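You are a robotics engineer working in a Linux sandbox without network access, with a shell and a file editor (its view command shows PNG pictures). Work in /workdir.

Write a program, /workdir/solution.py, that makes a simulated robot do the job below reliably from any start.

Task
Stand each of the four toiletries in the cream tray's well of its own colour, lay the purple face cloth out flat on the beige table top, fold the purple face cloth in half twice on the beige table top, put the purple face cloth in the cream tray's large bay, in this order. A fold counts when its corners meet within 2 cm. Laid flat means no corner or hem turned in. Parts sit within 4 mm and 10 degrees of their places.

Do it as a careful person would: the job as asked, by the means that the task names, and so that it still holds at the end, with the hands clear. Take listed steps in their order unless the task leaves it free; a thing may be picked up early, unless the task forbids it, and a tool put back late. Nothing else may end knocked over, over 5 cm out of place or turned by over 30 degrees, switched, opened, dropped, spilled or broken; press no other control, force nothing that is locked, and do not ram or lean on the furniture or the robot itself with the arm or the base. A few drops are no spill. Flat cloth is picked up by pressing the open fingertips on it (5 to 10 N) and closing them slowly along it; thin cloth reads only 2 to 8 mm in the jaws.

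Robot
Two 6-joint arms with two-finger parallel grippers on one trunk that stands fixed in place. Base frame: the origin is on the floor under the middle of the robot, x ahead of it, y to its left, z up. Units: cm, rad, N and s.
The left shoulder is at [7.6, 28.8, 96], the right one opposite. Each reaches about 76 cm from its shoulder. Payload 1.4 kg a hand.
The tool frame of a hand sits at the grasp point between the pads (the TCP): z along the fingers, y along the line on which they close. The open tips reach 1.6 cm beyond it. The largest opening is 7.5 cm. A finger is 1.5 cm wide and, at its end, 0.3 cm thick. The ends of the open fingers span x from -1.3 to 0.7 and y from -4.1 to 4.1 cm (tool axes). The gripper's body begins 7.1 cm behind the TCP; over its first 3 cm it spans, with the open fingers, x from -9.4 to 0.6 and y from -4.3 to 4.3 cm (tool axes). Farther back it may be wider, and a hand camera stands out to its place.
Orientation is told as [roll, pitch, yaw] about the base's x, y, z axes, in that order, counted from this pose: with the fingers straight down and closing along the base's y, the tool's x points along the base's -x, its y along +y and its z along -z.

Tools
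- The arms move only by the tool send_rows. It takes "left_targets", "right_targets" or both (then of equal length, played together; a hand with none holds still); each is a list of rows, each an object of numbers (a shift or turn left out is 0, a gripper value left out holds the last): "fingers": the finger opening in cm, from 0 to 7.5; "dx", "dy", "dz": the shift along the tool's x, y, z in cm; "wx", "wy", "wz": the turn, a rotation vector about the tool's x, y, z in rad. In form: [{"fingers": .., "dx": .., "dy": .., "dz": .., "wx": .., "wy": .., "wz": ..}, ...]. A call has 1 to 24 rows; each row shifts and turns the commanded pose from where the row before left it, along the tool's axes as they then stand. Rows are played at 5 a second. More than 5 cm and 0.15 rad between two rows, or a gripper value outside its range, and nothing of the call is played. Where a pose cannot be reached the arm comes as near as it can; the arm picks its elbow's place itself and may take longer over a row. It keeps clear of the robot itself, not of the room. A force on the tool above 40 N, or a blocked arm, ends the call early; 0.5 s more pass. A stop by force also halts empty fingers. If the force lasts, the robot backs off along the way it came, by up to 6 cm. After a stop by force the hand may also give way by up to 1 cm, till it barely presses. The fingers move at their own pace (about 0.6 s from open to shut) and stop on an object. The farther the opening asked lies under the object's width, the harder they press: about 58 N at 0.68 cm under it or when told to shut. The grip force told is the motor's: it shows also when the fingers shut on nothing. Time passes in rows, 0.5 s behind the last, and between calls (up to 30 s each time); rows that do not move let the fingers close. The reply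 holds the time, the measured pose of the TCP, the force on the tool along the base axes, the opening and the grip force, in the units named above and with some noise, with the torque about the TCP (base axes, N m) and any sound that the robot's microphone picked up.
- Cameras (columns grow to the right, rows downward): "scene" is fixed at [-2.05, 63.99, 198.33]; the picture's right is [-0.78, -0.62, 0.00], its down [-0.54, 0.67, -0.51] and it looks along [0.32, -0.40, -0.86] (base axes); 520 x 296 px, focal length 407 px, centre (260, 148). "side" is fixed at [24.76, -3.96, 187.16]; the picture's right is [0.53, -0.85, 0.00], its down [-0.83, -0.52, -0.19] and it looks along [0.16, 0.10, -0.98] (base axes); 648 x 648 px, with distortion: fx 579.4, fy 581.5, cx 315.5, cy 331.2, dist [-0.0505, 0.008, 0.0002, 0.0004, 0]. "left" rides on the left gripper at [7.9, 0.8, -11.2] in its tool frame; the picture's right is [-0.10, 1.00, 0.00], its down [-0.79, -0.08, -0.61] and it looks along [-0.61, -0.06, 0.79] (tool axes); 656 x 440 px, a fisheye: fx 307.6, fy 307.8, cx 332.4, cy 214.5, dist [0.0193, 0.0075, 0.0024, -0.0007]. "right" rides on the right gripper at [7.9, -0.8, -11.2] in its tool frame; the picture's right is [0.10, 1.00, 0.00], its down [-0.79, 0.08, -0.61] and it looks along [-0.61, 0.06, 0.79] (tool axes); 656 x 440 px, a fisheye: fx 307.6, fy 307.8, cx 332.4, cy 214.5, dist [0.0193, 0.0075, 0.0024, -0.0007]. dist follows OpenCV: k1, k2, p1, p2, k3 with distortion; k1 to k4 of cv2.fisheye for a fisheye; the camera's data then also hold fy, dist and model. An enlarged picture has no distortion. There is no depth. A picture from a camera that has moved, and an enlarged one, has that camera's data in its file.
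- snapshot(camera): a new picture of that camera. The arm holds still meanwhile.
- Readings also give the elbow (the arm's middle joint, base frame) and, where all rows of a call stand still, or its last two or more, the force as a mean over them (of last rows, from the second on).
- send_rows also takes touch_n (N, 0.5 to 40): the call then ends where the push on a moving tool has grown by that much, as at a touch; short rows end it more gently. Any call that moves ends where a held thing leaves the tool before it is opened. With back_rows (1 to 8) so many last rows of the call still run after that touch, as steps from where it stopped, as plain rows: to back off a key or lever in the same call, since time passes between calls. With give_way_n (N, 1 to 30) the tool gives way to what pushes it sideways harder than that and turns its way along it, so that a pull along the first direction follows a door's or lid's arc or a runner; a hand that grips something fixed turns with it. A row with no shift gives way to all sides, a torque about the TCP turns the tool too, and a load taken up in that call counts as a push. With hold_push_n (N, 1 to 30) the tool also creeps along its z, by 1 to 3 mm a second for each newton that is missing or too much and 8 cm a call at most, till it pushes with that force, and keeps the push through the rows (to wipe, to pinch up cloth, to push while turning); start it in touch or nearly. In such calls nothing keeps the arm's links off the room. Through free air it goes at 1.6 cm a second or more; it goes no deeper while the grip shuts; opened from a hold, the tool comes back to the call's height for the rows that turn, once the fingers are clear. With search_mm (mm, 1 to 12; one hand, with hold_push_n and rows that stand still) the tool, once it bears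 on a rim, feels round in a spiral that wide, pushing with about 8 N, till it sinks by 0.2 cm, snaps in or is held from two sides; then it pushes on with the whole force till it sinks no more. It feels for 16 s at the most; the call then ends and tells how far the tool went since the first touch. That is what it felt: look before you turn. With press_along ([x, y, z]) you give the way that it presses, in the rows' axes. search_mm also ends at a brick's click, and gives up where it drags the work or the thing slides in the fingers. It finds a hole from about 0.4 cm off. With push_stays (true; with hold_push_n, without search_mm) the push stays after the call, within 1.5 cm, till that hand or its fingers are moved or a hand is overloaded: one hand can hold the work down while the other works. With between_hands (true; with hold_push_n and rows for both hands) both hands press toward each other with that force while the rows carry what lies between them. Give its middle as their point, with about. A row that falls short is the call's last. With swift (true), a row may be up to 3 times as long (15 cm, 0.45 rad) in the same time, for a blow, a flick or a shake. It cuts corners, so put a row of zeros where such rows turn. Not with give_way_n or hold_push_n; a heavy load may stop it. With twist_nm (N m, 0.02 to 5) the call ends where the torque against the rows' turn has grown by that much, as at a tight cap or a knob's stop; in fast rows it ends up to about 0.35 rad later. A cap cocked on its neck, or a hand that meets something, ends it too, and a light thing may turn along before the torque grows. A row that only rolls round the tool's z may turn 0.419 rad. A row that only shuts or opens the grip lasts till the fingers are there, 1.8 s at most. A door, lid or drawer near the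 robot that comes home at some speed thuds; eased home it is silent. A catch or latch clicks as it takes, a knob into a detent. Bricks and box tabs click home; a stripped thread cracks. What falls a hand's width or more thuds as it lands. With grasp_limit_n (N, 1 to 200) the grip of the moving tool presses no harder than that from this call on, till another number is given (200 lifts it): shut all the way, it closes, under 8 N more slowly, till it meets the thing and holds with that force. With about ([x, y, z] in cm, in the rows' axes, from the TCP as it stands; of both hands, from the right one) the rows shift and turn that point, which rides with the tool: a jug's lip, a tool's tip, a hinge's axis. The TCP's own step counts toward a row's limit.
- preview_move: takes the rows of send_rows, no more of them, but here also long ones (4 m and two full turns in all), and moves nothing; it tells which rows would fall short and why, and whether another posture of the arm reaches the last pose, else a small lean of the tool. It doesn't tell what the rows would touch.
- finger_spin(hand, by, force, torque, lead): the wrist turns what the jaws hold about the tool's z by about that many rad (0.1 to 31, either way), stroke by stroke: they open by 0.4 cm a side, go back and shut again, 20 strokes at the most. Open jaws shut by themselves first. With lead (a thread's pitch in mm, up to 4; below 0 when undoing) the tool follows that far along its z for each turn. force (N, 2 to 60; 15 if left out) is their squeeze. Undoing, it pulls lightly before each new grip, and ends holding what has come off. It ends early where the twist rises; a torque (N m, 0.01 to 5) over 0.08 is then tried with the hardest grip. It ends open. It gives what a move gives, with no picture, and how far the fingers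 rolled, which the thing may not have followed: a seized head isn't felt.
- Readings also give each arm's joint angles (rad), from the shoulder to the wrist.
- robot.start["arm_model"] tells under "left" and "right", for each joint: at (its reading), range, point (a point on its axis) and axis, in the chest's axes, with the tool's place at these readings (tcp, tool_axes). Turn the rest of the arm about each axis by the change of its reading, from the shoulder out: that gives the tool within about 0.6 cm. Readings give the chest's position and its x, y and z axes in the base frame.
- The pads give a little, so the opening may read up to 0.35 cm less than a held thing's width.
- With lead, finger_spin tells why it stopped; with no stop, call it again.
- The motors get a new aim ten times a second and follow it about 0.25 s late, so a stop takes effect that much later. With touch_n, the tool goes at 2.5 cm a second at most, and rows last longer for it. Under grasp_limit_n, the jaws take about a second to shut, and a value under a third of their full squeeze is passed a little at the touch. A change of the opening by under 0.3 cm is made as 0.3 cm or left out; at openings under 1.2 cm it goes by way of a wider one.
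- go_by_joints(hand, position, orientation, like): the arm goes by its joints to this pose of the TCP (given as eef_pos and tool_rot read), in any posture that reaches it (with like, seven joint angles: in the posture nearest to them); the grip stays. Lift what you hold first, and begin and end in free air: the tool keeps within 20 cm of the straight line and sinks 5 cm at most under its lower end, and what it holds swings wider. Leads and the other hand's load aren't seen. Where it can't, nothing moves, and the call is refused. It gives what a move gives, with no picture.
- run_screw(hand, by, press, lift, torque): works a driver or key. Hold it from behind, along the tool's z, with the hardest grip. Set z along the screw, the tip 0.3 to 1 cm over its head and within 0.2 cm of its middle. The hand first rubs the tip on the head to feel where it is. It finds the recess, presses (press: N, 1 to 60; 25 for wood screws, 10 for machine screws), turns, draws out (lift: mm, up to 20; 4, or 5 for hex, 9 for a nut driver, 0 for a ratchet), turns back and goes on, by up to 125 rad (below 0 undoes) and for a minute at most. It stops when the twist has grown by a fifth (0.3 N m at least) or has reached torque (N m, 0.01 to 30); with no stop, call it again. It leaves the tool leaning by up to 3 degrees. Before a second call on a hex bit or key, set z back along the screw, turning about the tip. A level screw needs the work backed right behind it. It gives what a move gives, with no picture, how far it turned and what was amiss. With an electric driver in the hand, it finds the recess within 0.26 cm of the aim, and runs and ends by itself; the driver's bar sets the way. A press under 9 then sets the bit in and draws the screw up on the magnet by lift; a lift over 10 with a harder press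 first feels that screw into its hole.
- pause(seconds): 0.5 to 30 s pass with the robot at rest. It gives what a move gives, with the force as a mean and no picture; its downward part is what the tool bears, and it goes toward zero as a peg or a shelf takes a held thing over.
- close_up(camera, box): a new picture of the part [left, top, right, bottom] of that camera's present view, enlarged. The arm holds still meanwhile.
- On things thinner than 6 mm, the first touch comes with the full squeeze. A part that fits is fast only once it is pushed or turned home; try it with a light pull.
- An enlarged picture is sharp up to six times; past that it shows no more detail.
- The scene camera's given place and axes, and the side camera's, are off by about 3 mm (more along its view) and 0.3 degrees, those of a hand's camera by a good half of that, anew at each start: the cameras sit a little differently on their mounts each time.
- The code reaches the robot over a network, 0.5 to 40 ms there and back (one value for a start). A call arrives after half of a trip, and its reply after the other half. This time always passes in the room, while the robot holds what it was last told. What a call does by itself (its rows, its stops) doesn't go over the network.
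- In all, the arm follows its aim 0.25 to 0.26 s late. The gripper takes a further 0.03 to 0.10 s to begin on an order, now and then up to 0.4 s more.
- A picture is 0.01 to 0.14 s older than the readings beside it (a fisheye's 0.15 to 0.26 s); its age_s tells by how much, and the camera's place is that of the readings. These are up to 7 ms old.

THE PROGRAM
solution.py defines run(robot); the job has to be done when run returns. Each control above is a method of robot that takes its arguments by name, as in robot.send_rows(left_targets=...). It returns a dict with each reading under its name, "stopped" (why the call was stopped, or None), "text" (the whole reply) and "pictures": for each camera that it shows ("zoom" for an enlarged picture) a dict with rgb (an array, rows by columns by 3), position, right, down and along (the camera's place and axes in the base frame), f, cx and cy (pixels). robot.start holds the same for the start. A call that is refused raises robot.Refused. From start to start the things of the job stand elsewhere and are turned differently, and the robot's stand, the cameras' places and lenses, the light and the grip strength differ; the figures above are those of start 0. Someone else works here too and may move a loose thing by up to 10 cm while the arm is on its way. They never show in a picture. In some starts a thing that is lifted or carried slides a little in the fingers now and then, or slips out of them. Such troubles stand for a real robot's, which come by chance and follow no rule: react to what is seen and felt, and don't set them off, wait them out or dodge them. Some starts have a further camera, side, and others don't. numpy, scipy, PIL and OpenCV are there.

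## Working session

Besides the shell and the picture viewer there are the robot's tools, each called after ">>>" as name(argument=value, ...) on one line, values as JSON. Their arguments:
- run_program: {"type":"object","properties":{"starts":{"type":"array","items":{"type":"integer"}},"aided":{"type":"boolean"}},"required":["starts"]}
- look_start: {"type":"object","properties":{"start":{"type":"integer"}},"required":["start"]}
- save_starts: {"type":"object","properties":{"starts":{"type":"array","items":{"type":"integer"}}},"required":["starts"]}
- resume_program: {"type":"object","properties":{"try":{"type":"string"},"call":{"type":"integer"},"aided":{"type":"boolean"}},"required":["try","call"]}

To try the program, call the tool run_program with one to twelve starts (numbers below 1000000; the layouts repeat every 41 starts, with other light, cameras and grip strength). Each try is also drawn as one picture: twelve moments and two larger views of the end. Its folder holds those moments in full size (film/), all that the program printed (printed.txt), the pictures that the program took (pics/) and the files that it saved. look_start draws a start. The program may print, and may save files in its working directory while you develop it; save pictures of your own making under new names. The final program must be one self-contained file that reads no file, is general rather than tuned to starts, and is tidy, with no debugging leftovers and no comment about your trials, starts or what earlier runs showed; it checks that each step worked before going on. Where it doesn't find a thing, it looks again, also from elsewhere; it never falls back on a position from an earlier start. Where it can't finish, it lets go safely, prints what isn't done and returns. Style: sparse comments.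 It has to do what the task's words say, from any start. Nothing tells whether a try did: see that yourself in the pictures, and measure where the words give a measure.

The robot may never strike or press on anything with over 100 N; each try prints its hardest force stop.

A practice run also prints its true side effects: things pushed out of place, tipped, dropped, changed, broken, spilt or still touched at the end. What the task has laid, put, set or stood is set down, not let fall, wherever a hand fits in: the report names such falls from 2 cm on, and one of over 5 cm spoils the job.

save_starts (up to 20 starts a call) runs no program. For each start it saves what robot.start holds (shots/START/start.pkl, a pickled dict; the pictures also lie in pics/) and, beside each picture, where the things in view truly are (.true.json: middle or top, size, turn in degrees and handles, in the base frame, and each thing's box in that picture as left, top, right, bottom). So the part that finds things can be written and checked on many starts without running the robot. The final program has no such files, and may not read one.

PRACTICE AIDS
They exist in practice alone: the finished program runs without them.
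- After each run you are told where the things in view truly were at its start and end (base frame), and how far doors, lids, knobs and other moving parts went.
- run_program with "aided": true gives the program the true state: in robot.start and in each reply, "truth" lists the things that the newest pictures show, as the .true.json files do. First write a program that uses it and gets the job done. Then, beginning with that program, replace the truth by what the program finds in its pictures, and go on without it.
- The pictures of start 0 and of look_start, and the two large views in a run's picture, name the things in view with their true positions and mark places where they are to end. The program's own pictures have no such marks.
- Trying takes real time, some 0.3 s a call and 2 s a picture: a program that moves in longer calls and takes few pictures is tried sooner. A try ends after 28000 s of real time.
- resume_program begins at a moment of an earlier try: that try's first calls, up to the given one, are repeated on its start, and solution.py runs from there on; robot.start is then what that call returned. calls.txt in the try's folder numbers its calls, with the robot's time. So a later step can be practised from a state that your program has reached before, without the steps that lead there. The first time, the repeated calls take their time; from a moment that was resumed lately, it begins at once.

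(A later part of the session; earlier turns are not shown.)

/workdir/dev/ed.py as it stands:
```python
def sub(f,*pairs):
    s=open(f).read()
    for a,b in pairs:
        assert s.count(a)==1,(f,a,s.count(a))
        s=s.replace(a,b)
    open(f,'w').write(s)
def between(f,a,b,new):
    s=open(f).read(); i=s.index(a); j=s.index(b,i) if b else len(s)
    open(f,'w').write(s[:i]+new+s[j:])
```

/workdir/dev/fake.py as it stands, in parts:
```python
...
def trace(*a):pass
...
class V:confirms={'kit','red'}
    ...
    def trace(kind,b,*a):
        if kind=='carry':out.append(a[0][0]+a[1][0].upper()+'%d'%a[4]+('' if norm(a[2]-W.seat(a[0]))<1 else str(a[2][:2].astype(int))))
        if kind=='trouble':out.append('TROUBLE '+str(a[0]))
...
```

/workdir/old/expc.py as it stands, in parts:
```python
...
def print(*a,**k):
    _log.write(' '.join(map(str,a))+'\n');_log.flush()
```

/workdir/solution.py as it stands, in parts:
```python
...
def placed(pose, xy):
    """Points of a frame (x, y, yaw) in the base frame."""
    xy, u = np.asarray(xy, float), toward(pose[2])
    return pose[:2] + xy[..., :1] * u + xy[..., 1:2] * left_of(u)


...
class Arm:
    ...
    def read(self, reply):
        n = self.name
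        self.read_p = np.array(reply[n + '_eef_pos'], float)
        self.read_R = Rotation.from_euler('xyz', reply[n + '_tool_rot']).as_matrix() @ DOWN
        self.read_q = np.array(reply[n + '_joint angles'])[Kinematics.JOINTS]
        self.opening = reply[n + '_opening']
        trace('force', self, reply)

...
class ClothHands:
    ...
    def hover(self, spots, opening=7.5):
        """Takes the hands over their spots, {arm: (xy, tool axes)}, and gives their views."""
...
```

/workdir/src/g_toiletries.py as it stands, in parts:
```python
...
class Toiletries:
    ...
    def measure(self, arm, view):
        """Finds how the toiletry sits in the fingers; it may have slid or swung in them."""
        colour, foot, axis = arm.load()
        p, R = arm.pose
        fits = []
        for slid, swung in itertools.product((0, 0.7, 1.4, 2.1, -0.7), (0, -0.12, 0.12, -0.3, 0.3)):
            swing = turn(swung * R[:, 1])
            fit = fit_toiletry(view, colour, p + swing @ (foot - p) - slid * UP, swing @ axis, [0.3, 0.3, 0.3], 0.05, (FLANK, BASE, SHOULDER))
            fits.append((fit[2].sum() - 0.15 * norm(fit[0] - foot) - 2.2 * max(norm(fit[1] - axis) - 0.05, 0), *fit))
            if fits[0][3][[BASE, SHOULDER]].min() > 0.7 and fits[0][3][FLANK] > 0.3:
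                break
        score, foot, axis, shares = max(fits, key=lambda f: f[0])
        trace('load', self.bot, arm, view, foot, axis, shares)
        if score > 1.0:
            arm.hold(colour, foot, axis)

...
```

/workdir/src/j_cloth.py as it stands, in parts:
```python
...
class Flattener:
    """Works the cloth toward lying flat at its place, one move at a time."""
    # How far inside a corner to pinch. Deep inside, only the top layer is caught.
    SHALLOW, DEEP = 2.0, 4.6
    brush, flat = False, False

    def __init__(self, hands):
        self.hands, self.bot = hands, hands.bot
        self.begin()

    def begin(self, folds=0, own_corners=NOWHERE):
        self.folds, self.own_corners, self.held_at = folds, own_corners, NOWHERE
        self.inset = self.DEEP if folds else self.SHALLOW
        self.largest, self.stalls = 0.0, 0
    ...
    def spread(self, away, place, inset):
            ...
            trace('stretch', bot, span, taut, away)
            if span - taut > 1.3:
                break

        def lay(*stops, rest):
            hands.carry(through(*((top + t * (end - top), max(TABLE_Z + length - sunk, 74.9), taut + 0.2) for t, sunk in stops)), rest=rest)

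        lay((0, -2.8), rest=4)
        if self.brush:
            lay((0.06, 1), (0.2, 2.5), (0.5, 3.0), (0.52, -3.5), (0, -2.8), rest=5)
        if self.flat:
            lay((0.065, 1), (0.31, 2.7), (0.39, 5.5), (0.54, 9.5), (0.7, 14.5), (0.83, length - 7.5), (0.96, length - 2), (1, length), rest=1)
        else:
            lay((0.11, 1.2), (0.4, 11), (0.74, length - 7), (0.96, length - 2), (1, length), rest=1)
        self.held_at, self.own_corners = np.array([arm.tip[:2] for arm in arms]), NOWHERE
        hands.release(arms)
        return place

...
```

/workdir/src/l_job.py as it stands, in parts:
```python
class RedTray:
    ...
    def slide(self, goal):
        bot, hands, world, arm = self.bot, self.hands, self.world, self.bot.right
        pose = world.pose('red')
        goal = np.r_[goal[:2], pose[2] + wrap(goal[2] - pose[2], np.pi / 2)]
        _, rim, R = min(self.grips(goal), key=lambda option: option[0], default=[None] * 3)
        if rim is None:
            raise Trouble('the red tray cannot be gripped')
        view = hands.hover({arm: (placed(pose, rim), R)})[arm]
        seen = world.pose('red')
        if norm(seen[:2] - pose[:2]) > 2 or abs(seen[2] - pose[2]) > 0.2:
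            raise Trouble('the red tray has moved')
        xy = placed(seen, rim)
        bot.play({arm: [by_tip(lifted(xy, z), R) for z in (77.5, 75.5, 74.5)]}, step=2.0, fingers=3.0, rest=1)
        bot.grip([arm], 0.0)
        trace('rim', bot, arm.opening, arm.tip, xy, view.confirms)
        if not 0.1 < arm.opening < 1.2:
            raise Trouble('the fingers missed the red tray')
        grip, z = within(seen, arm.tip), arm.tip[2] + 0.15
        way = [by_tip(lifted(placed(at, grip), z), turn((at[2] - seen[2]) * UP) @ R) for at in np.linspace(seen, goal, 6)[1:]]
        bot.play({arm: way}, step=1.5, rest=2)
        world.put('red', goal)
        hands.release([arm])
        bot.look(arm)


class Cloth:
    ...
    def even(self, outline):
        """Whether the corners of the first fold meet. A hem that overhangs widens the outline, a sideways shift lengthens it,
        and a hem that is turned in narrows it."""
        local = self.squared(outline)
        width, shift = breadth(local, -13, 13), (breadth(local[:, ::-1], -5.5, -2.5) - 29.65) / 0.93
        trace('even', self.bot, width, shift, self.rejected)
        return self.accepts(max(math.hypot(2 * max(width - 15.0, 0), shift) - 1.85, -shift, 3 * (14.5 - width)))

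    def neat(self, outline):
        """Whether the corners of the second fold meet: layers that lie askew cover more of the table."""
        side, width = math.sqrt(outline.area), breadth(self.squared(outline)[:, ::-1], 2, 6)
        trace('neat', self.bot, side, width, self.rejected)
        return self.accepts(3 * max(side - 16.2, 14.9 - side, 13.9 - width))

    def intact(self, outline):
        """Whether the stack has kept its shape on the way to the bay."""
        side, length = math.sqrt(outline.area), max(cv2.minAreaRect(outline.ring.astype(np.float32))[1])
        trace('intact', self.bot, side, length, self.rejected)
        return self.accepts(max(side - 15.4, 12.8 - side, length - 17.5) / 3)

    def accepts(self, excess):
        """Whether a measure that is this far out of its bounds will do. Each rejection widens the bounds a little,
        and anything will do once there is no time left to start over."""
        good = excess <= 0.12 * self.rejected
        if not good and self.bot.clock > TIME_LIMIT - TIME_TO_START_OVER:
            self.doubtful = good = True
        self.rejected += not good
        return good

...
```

View /workdir/view/s.png

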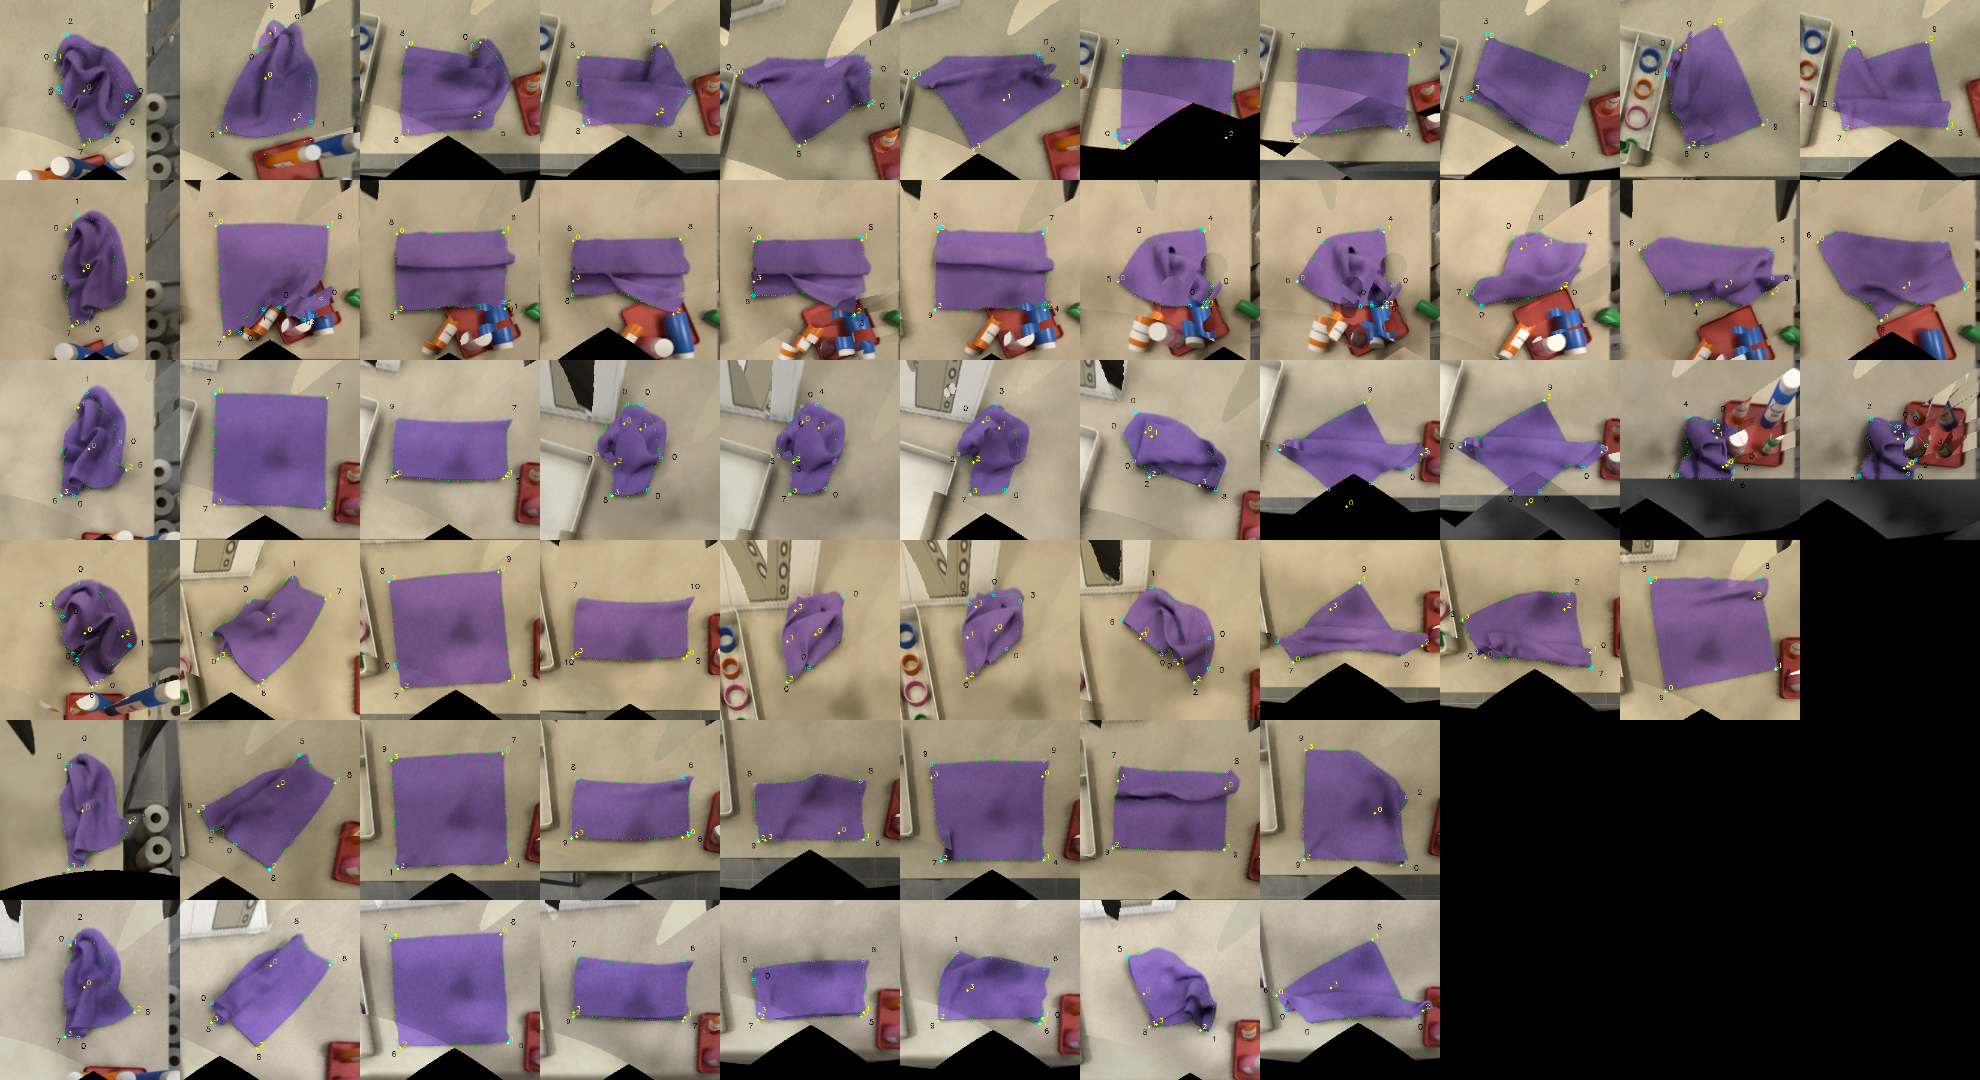

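```bash
cd /workdir; cat > /tmp/e2.py <<'EOF'
exec(open('dev/ed.py').read())
sub('src/j_cloth.py', ("""        if self.brush:
            lay((0.06, 1), (0.2, 2.5), (0.5, 3.0), (0.52, -3.5), (0, -2.8), rest=5)
        if self.flat:
            lay((0.065, 1), (0.31, 2.7), (0.39, 5.5), (0.54, 9.5), (0.7, 14.5), (0.83, length - 7.5), (0.96, length - 2), (1, length), rest=1)
        else:
            lay((0.11, 1.2), (0.4, 11), (0.74, length - 7), (0.96, length - 2), (1, length), rest=1)
""", """        # A first stroke brushes the lower hem backward, so that it does not roll under.
        lay((0.06, 1), (0.2, 2.5), (0.5, 3.0), (0.52, -3.5), (0, -2.8), rest=5)
        lay((0.11, 1.2), (0.4, 11), (0.74, length - 7), (0.96, length - 2), (1, length), rest=1)
"""), ("    brush, flat = False, False\n", ""))
sub('src/l_job.py', ("return self.accepts(max(math.hypot", "return self.accepts('the first fold', max(math.hypot"),
    ("return self.accepts(3 * max(side", "return self.accepts('the second fold', 3 * max(side"),
    ("return self.accepts(max(side - 15.4", "return self.accepts('the stack in the bay', max(side - 15.4"),
    ("def accepts(self, excess):", "def accepts(self, what, excess):"),
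    ("""        self.rejected += not good
""", """        if not good:
            self.rejected += 1
            print(f'Starting over: {what} is not even.')
"""))
EOF
python3 /tmp/e2.py
cat > mkfinal.sh <<'EOF'
#!/bin/bash
cd /workdir
cat src/[a-w]_*.py | python3 -c "
import sys,re
s=sys.stdin.read()
s=re.sub(r'(?m)^ *trace\(.*\)\n','',s)
s=s.replace('        view = hands.hover({arm: (placed(pose, rim), R)})[arm]\n','        hands.hover({arm: (placed(pose, rim), R)})\n')
s=re.sub(r'(?m)^ *view\.fit = fit\n','',s)
sys.stdout.write(s)
" > solution.py
wc -l solution.py
EOF
chmod +x mkfinal.sh; ./mkfinal.sh; python3 dev/undef.py solution.py; grep -n "trace\|truth\|pickle\|open(" solution.py | head; sed -n 1,175p solution.py
```

```text
2625 solution.py
undefined set()
unused ['_', '__init__']
unknown attrs set()
  local unused measure {'shares'}
"""Packs the shower kit: four toiletries into their wells, then the face cloth flat, folded twice and into the bay."""
import collections
import itertools
import math
import time

import cv2
import numpy as np
from scipy import ndimage
from scipy.spatial.transform import Rotation

TABLE_Z = 74.0
TABLE_SIZE = np.array([80.0, 122.0])
FLOOR_Z = 74.4
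RIM_Z = 77.4
RING_Z = 76.15
KIT_HALF = np.array([14.5, 16.0])
BAY_X = -4.3
BAY_HALF = np.array([9.6, 15.4])
WELL_X = 10.0
RED_HALF = 8.0
LEAFLET_HALF = np.array([9.7, 21.0])
LEAFLET_HEIGHT = 26.5
LEAFLET_SLOPE = 0.48
CLOTH_SIDE = 29.5
PICTURE_AGE = 0.26
TIME_LIMIT = 1040
TIME_TO_START_OVER = 260
PLATE = (17.0, 47.0, 85.0)  # the robot's stand reaches this far ahead, aside and up

# colour: radius, height, place of its well across the cream tray
TOILETRIES = {'pink': (2.5, 5.0, -3.85), 'green': (1.4, 7.4, -11.55),
              'orange': (1.75, 9.9, 3.85), 'blue': (2.1, 10.9, 11.55)}

DOWN = np.diag([-1.0, 1.0, -1.0])
UP = np.array([0.0, 0.0, 1.0])
TIP = np.array([-0.3, 0.0, 1.6])
CAMERA = np.array([7.9, 0.0, -11.2])
rad = np.radians


def norm(v):
    return np.linalg.norm(v, axis=-1)


def unit(v):
    v = np.asarray(v, float)
    return v / (norm(v)[..., None] + 1e-12)


def wrap(angle, period=2 * np.pi):
    return (angle + period / 2) % period - period / 2


def bearing(v):
    return np.arctan2(v[..., 1], v[..., 0])


def toward(angle):
    return np.stack([np.cos(angle), np.sin(angle)], -1)


def left_of(v):
    return np.stack([-v[..., 1], v[..., 0]], -1)


def lifted(xy, z):
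    xy = np.asarray(xy, float)[..., :2]
    return np.concatenate([xy, np.broadcast_to(z, xy.shape[:-1])[..., None]], -1)


def placed(pose, xy):
    """Points of a frame (x, y, yaw) in the base frame."""
    xy, u = np.asarray(xy, float), toward(pose[2])
    return pose[:2] + xy[..., :1] * u + xy[..., 1:2] * left_of(u)


def within(pose, xy):
    d, u = np.asarray(xy, float)[..., :2] - pose[:2], toward(pose[2])
    return np.stack([d @ u, d @ left_of(u)], -1)


def box_distance(xy, half):
    d = np.abs(xy) - half
    return norm(np.maximum(d, 0)) + np.minimum(d.max(-1), 0)


def turn(vec):
    vec = np.asarray(vec, float)
    return Rotation.from_rotvec(vec.reshape(-1, 3)).as_matrix().reshape(vec.shape + (3,))


def rotvec(R):
    return Rotation.from_matrix(R.reshape(-1, 3, 3)).as_rotvec().reshape(R.shape[:-1])


def flipped(R):
    return np.swapaxes(R, -1, -2)


def apply(R, v):
    return (R @ np.asarray(v, float)[..., None])[..., 0]


def tool(yaw, lean=0.0, roll=0.0):
    """Fingers down, leaning by `lean` toward the heading `yaw` and by `roll` to its left."""
    yaw, lean, roll = (np.asarray(a, float)[..., None] for a in (yaw, lean, roll))
    return turn(yaw * UP) @ turn(lean * [0, -1, 0]) @ turn(roll * [1, 0, 0]) @ DOWN


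def facing(R):
    return bearing(R[..., 1]) - np.pi / 2


def by_tip(tip, R):
    return np.asarray(tip, float) - apply(R, TIP), R


def blend(a, b, t):
    t = np.asarray(t, float)[..., None]
    return a[0] + (b[0] - a[0]) * t, a[1] @ turn(rotvec(a[1].T @ b[1]) * t)


class Kinematics:
    JOINTS = [0, 1, 3, 4, 5, 6]

    def __init__(self, model, chest):
        j = self.JOINTS
        self.at, self.range = np.array(model['at'])[j], np.array(model['range'])[j]
        self.point = np.array(model['point'])[j] + chest
        self.axis = unit(np.array(model['axis'])[j])
        self.tcp = np.array(model['tcp']) + chest
        self.axes = Rotation.from_matrix(np.array(model['tool_axes']).T).as_matrix()
        self.base = self.point[0][:2]

    def forward(self, q):
        """Tool place and axes, and a point on each joint with its axis."""
        steps = turn((q - self.at)[..., None] * self.axis)
        R, t = np.broadcast_to(np.eye(3), q.shape[:-1] + (3, 3)), np.zeros(q.shape[:-1] + (3,))
        points, axes = [], []
        for j, (p, a) in enumerate(zip(self.point, self.axis)):
            points.append(R @ p + t)
            axes.append(R @ a)
            R = R @ steps[..., j, :, :]
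            t = points[-1] - R @ p
        return R @ self.tcp + t, R @ self.axes, np.stack(points, -2), np.stack(axes, -2)

    def inverse(self, p, R):
        """Joint angles, and their least distance to a limit (negative where the pose is out of reach)."""
        p, R = np.broadcast_arrays(np.asarray(p, float)[..., None], R)
        p = p[..., 0]
        heading = bearing(p[..., :2] - 4 * R[..., :2, 0] - 14 * R[..., :2, 2] - self.base)
        q = np.tile(self.at, heading.shape + (1,))
        q[..., 0] = heading * self.axis[0, 2]
        q[..., 1:4] = 0.7, 1.5, 0.7
        q[..., 5] = wrap(bearing(R[..., 1]) - np.pi / 2 - heading) * self.axis[5, 2]
        q, error = self.refine(p, R, q, 16)
        margin = np.minimum(q - self.range[:, 0], self.range[:, 1] - q).min(-1)
        return q, np.where(error < 0.05, margin, -1.0)

    def refine(self, p, R, q, rounds):
        for _ in range(rounds):
            pp, RR, points, axes = self.forward(q)
            e = np.concatenate([p - pp, 20 * rotvec(R @ flipped(RR))], -1)
            if np.abs(e).max() < 0.02:
                break
            Jt = np.concatenate([np.cross(axes, pp[..., None, :] - points), 20 * axes], -1)
            dq = np.linalg.solve(Jt @ flipped(Jt) + 0.3 * np.eye(6), Jt @ e[..., None])[..., 0]
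            q = q + dq * np.minimum(1, 0.5 / (np.abs(dq).max(-1, keepdims=True) + 1e-9))
        return q, np.abs(e).max(-1)


def blur(image, sigma):
    return cv2.GaussianBlur(image.astype(np.float32), (0, 0), sigma)
```

```bash
cd /workdir; cat src/f_bot.py; grep -n "trace(" -B2 -A1 src/[b-e]_*.py src/h_*.py | cut -c1-170; cat dev/fakecloth.py | head -30 | cut -c1-200
```

```text
class Trouble(Exception):
    """A step did not work; the caller looks again and has another try."""


class Hopeless(Exception):
    """Further tries would not help."""


class Bot:
    """Moves the hands to true poses and takes corrected pictures."""

    def __init__(self, robot):
        pictures = robot.start['pictures']
        self.room_views = [FixedView(pictures[name]) for name in ('scene', 'side') if name in pictures]
        self.robot, self.world = robot, World(find_table(self.room_views))
        self.left, self.right = self.arms = [Arm(n, robot.start, self.world) for n in ('left', 'right')]
        self.stopped, self.forced, self.moving, self.clock = None, False, False, 0.0

    def other(self, arm):
        return self.right if arm is self.left else self.left

    def send(self, rows, **options):
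        try:
            reply = self.robot.send_rows(**{arm.name + '_targets': r for arm, r in rows.items()}, **options)
        except self.robot.Refused as refusal:
            raise Trouble(f'refused: {refusal}')
        openings = [arm.opening for arm in self.arms]
        for arm in self.arms:
            arm.read(reply)
        self.clock = reply['time_s']
        self.stopped = reply['stopped'] or next((str(v) for k, v in reply.items() if 'out of reach' in k), None)
        self.forced, self.moving = bool(reply['stopped']) and 'held thing' not in self.stopped, True
        trace('send', self, rows, reply)
        if any([arm.notice_slide(opening) for arm, opening in zip(self.arms, openings)]):
            raise Trouble('the load has slid in the fingers')
        return self.stopped is None

    def play(self, paths, step=4.0, fingers=None, rest=0, press=False, **options):
        """Runs the hands together through lists of poses, with one opening or one for the start and for each pose.
        With `press` the next move starts from this one's aim."""
        aims = {arm: [arm.aim or (arm.read_p, arm.read_R)] + [arm.as_read(*pose) for pose in path] for arm, path in paths.items()}
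        rows, firsts = {arm: [] for arm in aims}, []
        for i in range(max(map(len, aims.values())) - 1):
            legs = {arm: (a[min(i, len(a) - 1)], a[min(i + 1, len(a) - 1)]) for arm, a in aims.items()}
            need = max(rows_between(a, b, step) for a, b in legs.values())
            firsts.append(max(map(len, rows.values())))
            for arm, (a, b) in legs.items():
                p, R = blend(a, b, np.linspace(0, 1, math.ceil(need) + 1)) if need > 0.003 else ([], [])
                for k in range(len(p) - 1):
                    values = np.r_[R[k].T @ (p[k + 1] - p[k]), rotvec(R[k].T @ R[k + 1])]
                    rows[arm].append(dict(zip(('dx', 'dy', 'dz', 'wx', 'wy', 'wz'), values.tolist())))
        for arm, r in rows.items():
            end = len(r)
            r += [{} for _ in range(max(rest, not r))]
            for k, opening in zip(firsts + [end], [] if fingers is None else np.atleast_1d(fingers)):
                r[k]['fingers'] = float(opening)
            arm.aim = None
        for i in range(0, len(r), 24):
            if not self.send({arm: r[i:i + 24] for arm, r in rows.items()}, **options):
                return False
        for arm in aims:
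            arm.aim = aims[arm][-1] if press else None
        return True

    def move(self, arm, p, R=None, **options):
        return self.play({arm: [(np.asarray(p, float), arm.pose[1] if R is None else R)]}, **options)

    def rise(self, heights, **options):
        """Raises hands to these heights, {arm: z}."""
        paths = {}
        for arm, z in heights.items():
            levels = np.linspace(arm.pose[0][2], z, 2 + int(max(z - arm.pose[0][2], 0) / 2.4))[1:]
            paths[arm] = list(zip(*arm.kin.forward(arm.column(arm.joints(), levels))[:2]))
        return self.play(paths, **options)

    def grip(self, arms, opening, rest=1):
        self.send({arm: [{'fingers': float(opening)}] + [{} for _ in range(rest)] for arm in arms})

    def go(self, goals, fingers=None, rest=1):
        """Takes hands to poses in free air along planned ways; one after the other if they hinder each other."""
        def astray(arm):
            return norm(arm.pose[0] - goals[arm][0]) > 2.0 or norm(rotvec(arm.pose[1].T @ goals[arm][1])) > 0.15

        cramped = fingers is not None and any(arm.gaps(arm.joints(), fingers) < 1 and fingers > arm.opening + 0.3 for arm in goals)
        for attempt, arms in enumerate([list(goals)] + [[arm] for arm in goals] * 2):
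            if attempt and not astray(arms[0]):
                continue
            step = 3.0 if any(arm.held for arm in arms) else 4.6
            paths = {arm: arm.route(*goals[arm], max(arm.opening, 0 if cramped else fingers or 0), step) for arm in arms}
            for arm, path in paths.items():
                arm.slack = np.zeros(6)
                if path is None:
                    raise Trouble(f'no free way for the {arm.name} hand')
            self.play(paths, step, None if cramped else fingers, rest)
            if self.forced:
                raise Trouble(f'stopped on the way: {self.stopped}')
        if any(astray(arm) for arm in goals):
            raise Trouble(f'a hand falls short: {self.stopped}')
        if cramped:
            self.grip(goals, fingers, 2)

    def settle(self, arm, p, R, within=0.1):
        """Repeats a short move till the soft joints have got there."""
        for _ in range(4):
            self.move(arm, p, R, step=2.5, rest=1)
            if norm(arm.pose[0] - p) < within or self.stopped:
                break

    def park(self, *arms):
        goals = {}
        for arm in arms:
            heading = 1.0 * np.sign(arm.kin.base[1])
            p = lifted(arm.kin.base + 19 * toward(heading), 99.0)
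            if norm(arm.pose[0] - p) > 3:
                goals[arm] = p, tool(heading)
        if goals:
            self.go(goals, rest=0)

    def make_way(self, arm, *places):
        other = self.other(arm)
        if any(np.sign(other.kin.base[1]) * (other.pose[0][1] - p[1]) < 32 for p in places):
            self.park(other)

    def look(self, arm):
        time.sleep(PICTURE_AGE * self.moving)
        for _ in range(4):
            picture = self.robot.snapshot(camera=arm.name)['pictures'][arm.name]
            trace('still', self, norm(arm.sight(picture) - arm.mount).max())
            # A picture is older than its camera's place, so it counts only if the hand has stood still.
            if norm(arm.sight(picture) - arm.mount).max() < 0.3:
                break
            arm.read(self.robot.pause(seconds=0.5))
            time.sleep(PICTURE_AGE)
        self.moving = False
        view = View(picture, arm.tint)
        arm.tint = view.tint
        other = self.other(arm)
        view.hidden |= view.behind(*other.balls(other.joints(), other.opening))
        self.world.digest(arm, view)
        trace('look', self, arm, view)
        return view

    def lookout(self, arm, target, turned=0.0, ahead=14.0, height=98.0):
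        """A free pose whose camera has `target` in plain view, about `ahead` cm in front of it."""
        heading = arm.heading(target)
        yaw, lean, away, z = (a.ravel() for a in np.meshgrid(heading + turned + rad([0, -20, 20, -45, 45, -70, 70]), rad([0, 15, 30]),
                                                             [ahead, ahead + 6, ahead + 13, ahead + 21], [height, height - 4]))
        R = tool(yaw, lean)
        p = lifted(target[:2] - toward(yaw) * (away + 20 * lean)[:, None], z) - (R @ CAMERA) * [1, 1, 0]
        cost = np.abs(yaw - heading - turned) + lean + (away - ahead) / 10 + (height - z) / 10
        cost[arm.room(p, R, 7.5, flying=True) < 2] = np.inf
        if not np.isfinite(cost.min()):
            raise Trouble(f'no place to look from for the {arm.name} hand')
        return p[cost.argmin()], R[cost.argmin()]

    def watch(self, targets, turned=0.0, ahead=14.0):
        """Views of places on the table, {arm: xy}."""
        goals = {arm: self.lookout(arm, np.asarray(xy, float), turned, ahead) for arm, xy in targets.items()}
        if len(goals) == 2 and norm(goals[self.left][0] - goals[self.right][0]) < 30:
            return [view for arm in goals for view in self.watch({arm: targets[arm]}, turned, ahead)]
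        if len(goals) == 1:
            self.make_way(*goals.keys(), *(g[0] for g in goals.values()))
        self.go(goals, None if any(arm.held for arm in goals) else 7.5, rest=2)
        return [self.look(arm) for arm in goals]

    def scan(self, first=(), turned=0.0):
        """Views of the places `first`, then of all the table, one after another."""
        right_edge = self.world.pose('table')[1] - TABLE_SIZE[1] / 2
        columns = right_edge + np.array([14, 36, 58, 80, 100])
        for x, y in [xy[:2] for xy in first] + [(38, y) for y in columns] + [(60, y) for y in columns[::-1]]:
            try:
                yield from self.watch({self.left if y > 3 else self.right: [x, y]}, turned)
            except Trouble:
                continue
src/d_find.py-140-    fits = [fit_toiletry(view, colour, seat + up * UP, UP, (0.3, 0.3, 0.3), 0.01, (FLANK, SHOULDER, CAP)) for up in (0, RING_Z - FLOOR_Z)]
src/d_find.py-141-    foot, _, shares = max(fits, key=lambda f: f[2].sum() + f[2][SHOULDER])
src/d_find.py:142:    trace('seated', None, colour, foot - seat, shares)
src/d_find.py-143-    return shares.sum() > 1.15 and norm((foot - seat)[:2]) < 0.75 and foot[2] < seat[2] + 0.9
--
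src/e_arm.py-31-        self.read_q = np.array(reply[n + '_joint angles'])[Kinematics.JOINTS]
src/e_arm.py-32-        self.opening = reply[n + '_opening']
src/e_arm.py:33:        trace('force', self, reply)
src/e_arm.py-34-
src=open('/workdir/dev/fake.py').read().split("if __name__")
exec(src[0])
RealOutline=Outline
class FO:
    found=True
    def __init__(s,P):
        P=np.array(P,float);s.ring=np.concatenate([np.linspace(a,b,int(norm(b-a)/.2),endpoint=False) for a,b in zip(P,np.roll(P,-1,0))]);s.seen=np.ones(len(s.ring),bool);s.centre=P.mean(0);s.area=cv2.
        s.corners=[Corner(s.ring,s.seen,norm(s.ring-p).argmin(),.2) for p in P]
    nearest=Outline.nearest;box=Outline.box
def fsetup(k):
    rb,bot,l=setup(k);W=bot.world;W.loose={};W.filled=set(TOILETRIES);W.berth=0.5
    bot.look=lambda a:V;bot.enlarge=lambda *a:V
    send=bot.send
    def s2(rows,**k):
        for r in rows.values():
            for x in r:
                if x.get('fingers')==0:x['fingers']=1.0
        return send(rows,**k)
    bot.send=s2
    bot.play({bot.left:[(np.array([26,36,98.]),tool(0.))],bot.right:[(np.array([20,-30,98.]),tool(0.))]})
    return rb,bot,l
hem_shift=lambda *a:0.0
hem_and_fold=lambda *a:None
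Folder.pinch_middle=lambda s,sp,*a:s.hands.close_on(sp,s.WIDE)
if __name__=='__main__':
  for k in map(int,sys.argv[1:]) if sys.argv[1:] else range(41):
    rb,bot,l=fsetup(k);W=bot.world;C=np.array(l['cloth'])[:,:2];cl=Cloth(bot,C.mean(0));t0=time.time()
    out=['%.1f'%best_place(bot,W.pose('red'))[0]]
    def wrapm(obj,name,tag):
        f=getattr(obj,name)
```

```bash
cd /workdir; python3 - <<'EOF'
exec(open('dev/ed.py').read())
sub('src/g_toiletries.py', ("""        score, foot, axis, shares = max(fits, key=lambda f: f[0])
        trace('load', self.bot, arm, view, foot, axis, shares)
""", """        score, foot, axis, _ = max(fits, key=lambda f: f[0])
        trace('load', self.bot, arm, view, foot, axis, _)
"""))
EOF
./mkfinal.sh; python3 dev/undef.py solution.py; grep -n "\.fit\b" solution.py | head; head -12 dev/fake.py | cut -c1-160; cd dev; export OMP_NUM_THREADS=1; timeout 200 python3 fakecloth.py 29 3 | tail -3 | cut -c1-200; cd ..; python3 -c "
import ast;ast.parse(open('solution.py').read())"; cp solution.py old/final_080.py; grep -n "#" solution.py | cut -c1-190
```

```text
2625 solution.py
undefined set()
unused ['_', '__init__']
unknown attrs set()
# kinematic stand-in: no pictures, world from a saved layout; for testing the planners
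exec(open('/workdir/dev/lib.py').read())
def trace(*a):pass
LL=pickle.load(open('/workdir/dev/layouts.pkl','rb'))
N=dict(blue='shower gel bottle',orange='shampoo bottle',pink='hand cream jar',green='deodorant stick')
from cam0 import load as load_start
class Fake:
    class Refused(Exception):pass
    def __init__(s,k):
        s.start,s.T=load_start(k);s.r=dict(s.start);s.r['stopped']=None;s.A={n:Arm(n,s.start,World([60,25])) for n in('left','right')};s.t=0;s.n=0
    def send_rows(s,**k):
        for n,a in s.A.items():
29 [42.5 13.5] 0.5 0.5 draw spread spread F1(0,15 x46 y13.5 s0) F2(l0-1) stow(l0-1 in45 body144 R11 c1.6 l2.3) DONE 186 7s
3 [43.5  8.5] -2.0 slide[ 0. -8.] 0.9 spread spread spread F1(0,4 x46 y8.5 s0) F2(l0-1) stow(l4-1 in44 body45 R19 c1.3 l1.7) DONE slide[0. 8.] 221 6s
29:PLATE = (17.0, 47.0, 85.0)  # the robot's stand reaches this far ahead, aside and up
31:# colour: radius, height, place of its well across the cream tray
860:        # The offsets tilt the hand but leave its grasp point true at a pose in the middle of the reach.
1163:            # A picture is older than its camera's place, so it counts only if the hand has stood still.
1289:        # After repeated failures, chance lets another pose have its turn.
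1667:# How far inside the cloth the jaws' middle starts and ends, their opening, the hand's roll before and after,
1668:# how deep it is aimed, and the least that the jaws read with all layers in them.
1966:    # How far inside a corner to pinch. Deep inside, only the top layer is caught.
2096:        # A first stroke brushes the lower hem backward, so that it does not roll under.
2128:    # The second fold shortens the outer layer. The first makes up for half of that by pinching askew, which shifts its layers sideways.
2131:    # The second fold: its radius, its distance from the lower hems when the hems meet, and the fingertips' last height.
2261:    # The hand's roll while it carries, and how far beyond the fingertips the stack's middle comes to lie.
```

>>> run_program(starts=[1001,1004,1007,1010,1013,1016,1019,1022,1025,1028,1031,1034])

```text
start 1001: the program ran to its end; ended at 501 s after 283 calls; force stops 0; side effects: none; picture: runs/080_start1001/film.png
truly, at the start (base frame, cm): cream shower kit tray middle [40.5, 57.1, 75.7], turned -99.0 degrees; shower gel bottle middle [39.2, -13.5, 79.8], turned -77.0 degrees; shampoo bottle middle [37.5, -5.7, 79.3], turned -77.0 degrees; hand cream jar middle [29.7, -7.5, 76.9], turned -77.0 degrees; deodorant stick middle [31.4, -15.3, 78.1], turned -77.0 degrees; purple face cloth middle [60.4, -5.0, 75.9], its own corners [[60.0, -4.2, 74.3], [68.4, 4.6, 74.3], [60.8, -16.6, 74.3], [45.3, -7.5, 74.5]], 36% lying open; beige table top top [59.5, 38.0, 74.0], turned -90.0 degrees; cream tray's large bay top [41.2, 61.4, 74.4], turned -99.0 degrees; red toiletry tray middle [34.5, -10.5, 74.6], turned -77.0 degrees; glass cleaner spray middle [42.8, -39.0, 99.0], turned -6.0 degrees
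truly, at the end (base frame, cm): cream shower kit tray middle [40.5, 57.1, 75.7], turned -99.0 degrees; shower gel bottle middle [50.3, 45.5, 79.8], turned -4.0 degrees; shampoo bottle middle [42.7, 46.6, 79.3], turned -4.0 degrees; hand cream jar middle [35.2, 47.9, 76.9], turned 57.0 degrees; deodorant stick middle [27.7, 48.9, 78.1], turned 40.0 degrees; purple face cloth middle [40.9, 62.1, 75.9], its own corners [[34.4, 56.3, 77.1], [35.8, 56.5, 75.0], [36.1, 55.2, 75.4], [34.9, 55.6, 76.9]], 25% lying open; beige table top top [59.5, 38.0, 74.0], turned -90.0 degrees; cream tray's large bay top [41.2, 61.4, 74.4], turned -99.0 degrees; descaler trigger middle [40.2, -49.2, 108.2], turned to -0.0 degrees (shut 0.0, open 20.0); glass cleaner trigger middle [39.4, -38.6, 108.2], turned to -0.0 degrees (shut 0.0, open 20.0); descaler spray middle [43.5, -48.5, 99.0], turned 13.0 degrees; glass cleaner spray middle [42.8, -39.0, 99.0], turned -6.0 degrees; toilet gel bottle middle [44.7, -58.9, 97.4], turned 15.0 degrees; degreaser trigger middle [53.0, -47.6, 108.2], turned to -0.0 degrees (shut 0.0, open 20.0); sanitiser trigger middle [52.4, -37.8, 108.2], turned to -0.0 degrees (shut 0.0, open 20.0); degreaser spray middle [56.4, -47.6, 99.0], turned 0.0 degrees
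truly, parts that move: sanitiser trigger turns from 0 (shut) to 20 (open) degrees: -0 at the start, -0 to -0 on the way, -0 at the end; degreaser trigger turns from 0 (shut) to 20 (open) degrees: -0 at the start, -0 to -0 on the way, -0 at the end; glass cleaner trigger turns from 0 (shut) to 20 (open) degrees: -0 at the start, -0 to -0 on the way, -0 at the end; bathroom cleaner trigger turns from 0 (shut) to 20 (open) degrees: -0 at the start, -0 to -0 on the way, -0 at the end; descaler trigger turns from 0 (shut) to 20 (open) degrees: -0 at the start, -0 to -0 on the way, -0 at the end

start 1004: the program ran to its end; ended at 348 s after 208 calls; force stops 2, the hardest at 40 N; side effects: none; picture: runs/080_start1004/film.png
truly, at the start (base frame, cm): cream shower kit tray middle [46.9, 44.2, 75.7], turned -87.0 degrees; shower gel bottle middle [36.2, -20.5, 79.8], turned -99.0 degrees; shampoo bottle middle [37.4, -12.6, 79.3], turned -99.0 degrees; hand cream jar middle [29.5, -11.4, 76.9], turned -99.0 degrees; deodorant stick middle [28.3, -19.3, 78.1], turned -99.0 degrees; purple face cloth middle [64.7, -14.4, 75.9], its own corners [[64.6, -13.1, 74.3], [75.8, -9.4, 74.3], [60.3, -25.3, 74.3], [50.9, -8.8, 74.4]], 35% lying open; beige table top top [59.5, 28.0, 74.0], turned -90.0 degrees; cream tray's large bay top [46.7, 48.5, 74.4], turned -87.0 degrees; red toiletry tray middle [32.9, -15.9, 74.6], turned -99.0 degrees; glass cleaner spray middle [42.8, -49.0, 99.0], turned -6.0 degrees; glass cleaner trigger middle [39.4, -48.6, 108.2], turned to -0.0 degrees (shut 0.0, open 20.0); sanitiser trigger middle [52.4, -47.8, 108.2], turned to -0.0 degrees (shut 0.0, open 20.0); sanitiser spray middle [55.8, -48.1, 99.0],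 turned -5.0 degrees
truly, at the end (base frame, cm): cream shower kit tray middle [46.9, 44.2, 75.7], turned -87.0 degrees; shower gel bottle middle [58.8, 34.7, 79.8], turned -20.0 degrees; shampoo bottle middle [51.3, 34.4, 79.3], turned -40.0 degrees; hand cream jar middle [43.7, 34.0, 76.9], turned 57.0 degrees; deodorant stick middle [36.0, 33.7, 78.1], turned -26.0 degrees; purple face cloth middle [45.3, 47.1, 75.9], its own corners [[38.9, 53.5, 75.9], [39.4, 52.1, 78.4], [39.7, 54.1, 78.1], [39.2, 53.9, 77.2]], 25% lying open; beige table top top [59.5, 28.0, 74.0], turned -90.0 degrees; cream tray's large bay top [46.7, 48.5, 74.4], turned -87.0 degrees; glass cleaner trigger middle [39.4, -48.6, 108.2], turned to -0.0 degrees (shut 0.0, open 20.0); glass cleaner spray middle [42.8, -49.0, 99.0], turned -6.0 degrees; descaler trigger middle [40.1, -59.2, 108.2], turned to -0.0 degrees (shut 0.0, open 20.0); descaler spray middle [43.4, -58.5, 99.0], turned 13.0 degrees; toilet gel bottle middle [44.7, -68.9, 97.4], turned 15.0 degrees; sanitiser trigger middle [52.4, -47.8, 108.2], turned to -0.0 degrees (shut 0.0, open 20.0); degreaser trigger middle [53.0, -57.6, 108.2], turned to -0.0 degrees (shut 0.0, open 20.0); sanitiser spray middle [55.8, -48.1, 99.0], turned -5.0 degrees
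truly, parts that move: glass cleaner trigger turns from 0 (shut) to 20 (open) degrees: -0 at the start, -0 to -0 on the way, -0 at the end; sanitiser trigger turns from 0 (shut) to 20 (open) degrees: -0 at the start, -0 to -0 on the way, -0 at the end; descaler trigger turns from 0 (shut) to 20 (open) degrees: -0 at the start, -0 to -0 on the way, -0 at the end; degreaser trigger turns from 0 (shut) to 20 (open) degrees: -0 at the start, -0 to -0 on the way, -0 at the end; bathroom cleaner trigger turns from 0 (shut) to 20 (open) degrees: -0 at the start, -0 to -0 on the way, -0 at the end

start 1007: the program ran to its end; ended at 749 s after 409 calls; force stops 0; side effects: none; picture: runs/080_start1007/film.png
truly, at the start (base frame, cm): cream shower kit tray middle [40.1, 57.9, 75.7], turned -80.0 degrees; shower gel bottle middle [37.4, -17.3, 79.8], turned -98.0 degrees; shampoo bottle middle [38.5, -9.4, 79.3], turned -98.0 degrees; hand cream jar middle [30.5, -8.3, 76.9], turned -98.0 degrees; deodorant stick middle [29.5, -16.2, 78.1], turned -98.0 degrees; purple face cloth middle [61.8, -12.4, 76.1], its own corners [[62.7, -13.0, 74.3], [74.5, -11.6, 74.3], [53.2, -22.8, 74.3], [49.9, -3.7, 74.4]], 35% lying open; beige table top top [59.5, 33.0, 74.0], turned -90.0 degrees; cream tray's large bay top [39.4, 62.1, 74.4], turned -80.0 degrees; glass cleaner spray middle [42.7, -43.9, 99.0], turned -3.0 degrees; glass cleaner trigger middle [39.3, -43.7, 108.2], turned to -0.0 degrees (shut 0.0, open 20.0); descaler spray middle [43.5, -53.5, 99.0], turned 13.0 degrees; descaler trigger middle [40.1, -54.2, 108.2], turned to -0.0 degrees (shut 0.0, open 20.0); toilet gel bottle middle [44.7, -63.9, 97.4], turned 15.0 degrees; sanitiser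 trigger middle [52.4, -42.8, 108.2], turned to -0.0 degrees (shut 0.0, open 20.0); sanitiser spray middle [55.8, -43.1, 99.0], turned -5.0 degrees; degreaser trigger middle [53.0, -52.6, 108.2], turned to -0.0 degrees (shut 0.0, open 20.0)
truly, at the end (base frame, cm): cream shower kit tray middle [40.1, 57.9, 75.7], turned -80.0 degrees; shower gel bottle middle [53.2, 50.0, 79.8], turned -19.0 degrees; shampoo bottle middle [45.7, 48.7, 79.3], turned -5.0 degrees; hand cream jar middle [38.2, 47.4, 76.9], turned 61.0 degrees; deodorant stick middle [30.6, 46.0, 78.1], turned 13.0 degrees; purple face cloth middle [38.4, 63.0, 75.8], its own corners [[32.4, 57.1, 77.6], [35.1, 55.2, 76.3], [35.1, 54.2, 76.5], [34.9, 56.3, 78.2]], 26% lying open; beige table top top [59.5, 33.0, 74.0], turned -90.0 degrees; cream tray's large bay top [39.4, 62.1, 74.4], turned -80.0 degrees; glass cleaner trigger middle [39.3, -43.7, 108.2], turned to -0.0 degrees (shut 0.0, open 20.0); glass cleaner spray middle [42.7, -43.9, 99.0], turned -3.0 degrees; descaler trigger middle [40.1, -54.2, 108.2], turned to -0.0 degrees (shut 0.0, open 20.0); descaler spray middle [43.5, -53.5, 99.0], turned 13.0 degrees; toilet gel bottle middle [44.7, -63.9, 97.4], turned 15.0 degrees; sanitiser trigger middle [52.4, -42.8, 108.2], turned to -0.0 degrees (shut 0.0, open 20.0); degreaser trigger middle [53.0, -52.6, 108.2], turned to -0.0 degrees (shut 0.0, open 20.0); sanitiser spray middle [55.8, -43.1, 99.0], turned -5.0 degrees
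truly, parts that move: glass cleaner trigger turns from 0 (shut) to 20 (open) degrees: -0 at the start, -0 to -0 on the way, -0 at the end; descaler trigger turns from 0 (shut) to 20 (open) degrees: -0 at the start, -0 to -0 on the way, -0 at the end; sanitiser trigger turns from 0 (shut) to 20 (open) degrees: -0 at the start, -0 to -0 on the way, -0 at the end; degreaser trigger turns from 0 (shut) to 20 (open) degrees: -0 at the start, -0 to -0 on the way, -0 at the end; bathroom cleaner trigger turns from 0 (shut) to 20 (open) degrees: -0 at the start, -0 to -0 on the way, -0 at the end; floor cleaner trigger turns from 0 (shut) to 20 (open) degrees: -0 at the start, -0 to -0 on the way, -0 at the end
Setback: the cloth has left the fingers
Setback: the cloth has left the fingers

start 1010: the program ran to its end; ended at 878 s after 471 calls; force stops 4, the hardest at 40 N; side effects: none; picture: runs/080_start1010/film.png
truly, at the start (base frame, cm): cream shower kit tray middle [48.3, 31.1, 75.7], turned -172.0 degrees; shower gel bottle middle [40.3, -27.6, 79.8], turned -86.0 degrees; shampoo bottle middle [39.8, -19.6, 79.3], turned -86.0 degrees; hand cream jar middle [31.8, -20.1, 76.9], turned -86.0 degrees; deodorant stick middle [32.3, -28.1, 78.1], turned -86.0 degrees; purple face cloth middle [65.7, -20.6, 75.7], its own corners [[66.0, -18.9, 74.3], [76.5, -14.6, 74.3], [64.7, -32.9, 74.3], [49.9, -15.0, 74.4]], 41% lying open; beige table top top [64.5, 23.0, 74.0], turned -90.0 degrees; cream tray's large bay top [52.6, 31.7, 74.4], turned -172.0 degrees; red toiletry tray middle [36.1, -23.8, 74.6], turned -86.0 degrees; glass cleaner spray middle [47.8, -54.0, 99.0], turned -6.0 degrees
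truly, at the end (base frame, cm): cream shower kit tray middle [48.3, 31.1, 75.7], turned -172.0 degrees; shower gel bottle middle [40.2, 18.3, 79.8], turned -36.0 degrees; shampoo bottle middle [39.1, 25.9, 79.3], turned -20.0 degrees; hand cream jar middle [38.0, 33.3, 76.9], turned -17.0 degrees; deodorant stick middle [36.8, 40.9, 78.1], turned 21.0 degrees; purple face cloth middle [51.6, 32.5, 75.8], its own corners [[47.7, 39.2, 76.4], [46.4, 40.0, 77.8], [47.3, 40.7, 78.0], [44.9, 38.5, 78.9]], 26% lying open; beige table top top [64.5, 23.0, 74.0], turned -90.0 degrees; cream tray's large bay top [52.6, 31.7, 74.4], turned -172.0 degrees; glass cleaner trigger middle [44.4, -53.6, 108.2], turned to -0.0 degrees (shut 0.0, open 20.0); glass cleaner spray middle [47.8, -54.0, 99.0], turned -6.0 degrees; descaler trigger middle [45.1, -64.2, 108.2], turned to -0.0 degrees (shut 0.0, open 20.0); descaler spray middle [48.4, -63.5, 99.0], turned 13.0 degrees; red toiletry tray middle [36.1, -24.5, 74.6], turned -87.0 degrees; sanitiser trigger middle [57.4, -52.8, 108.2], turned to -0.0 degrees (shut 0.0, open 20.0); toilet gel bottle middle [49.7, -73.9, 97.4], turned 15.0 degrees; sanitiser spray middle [60.8, -53.1, 99.0], turned -5.0 degrees
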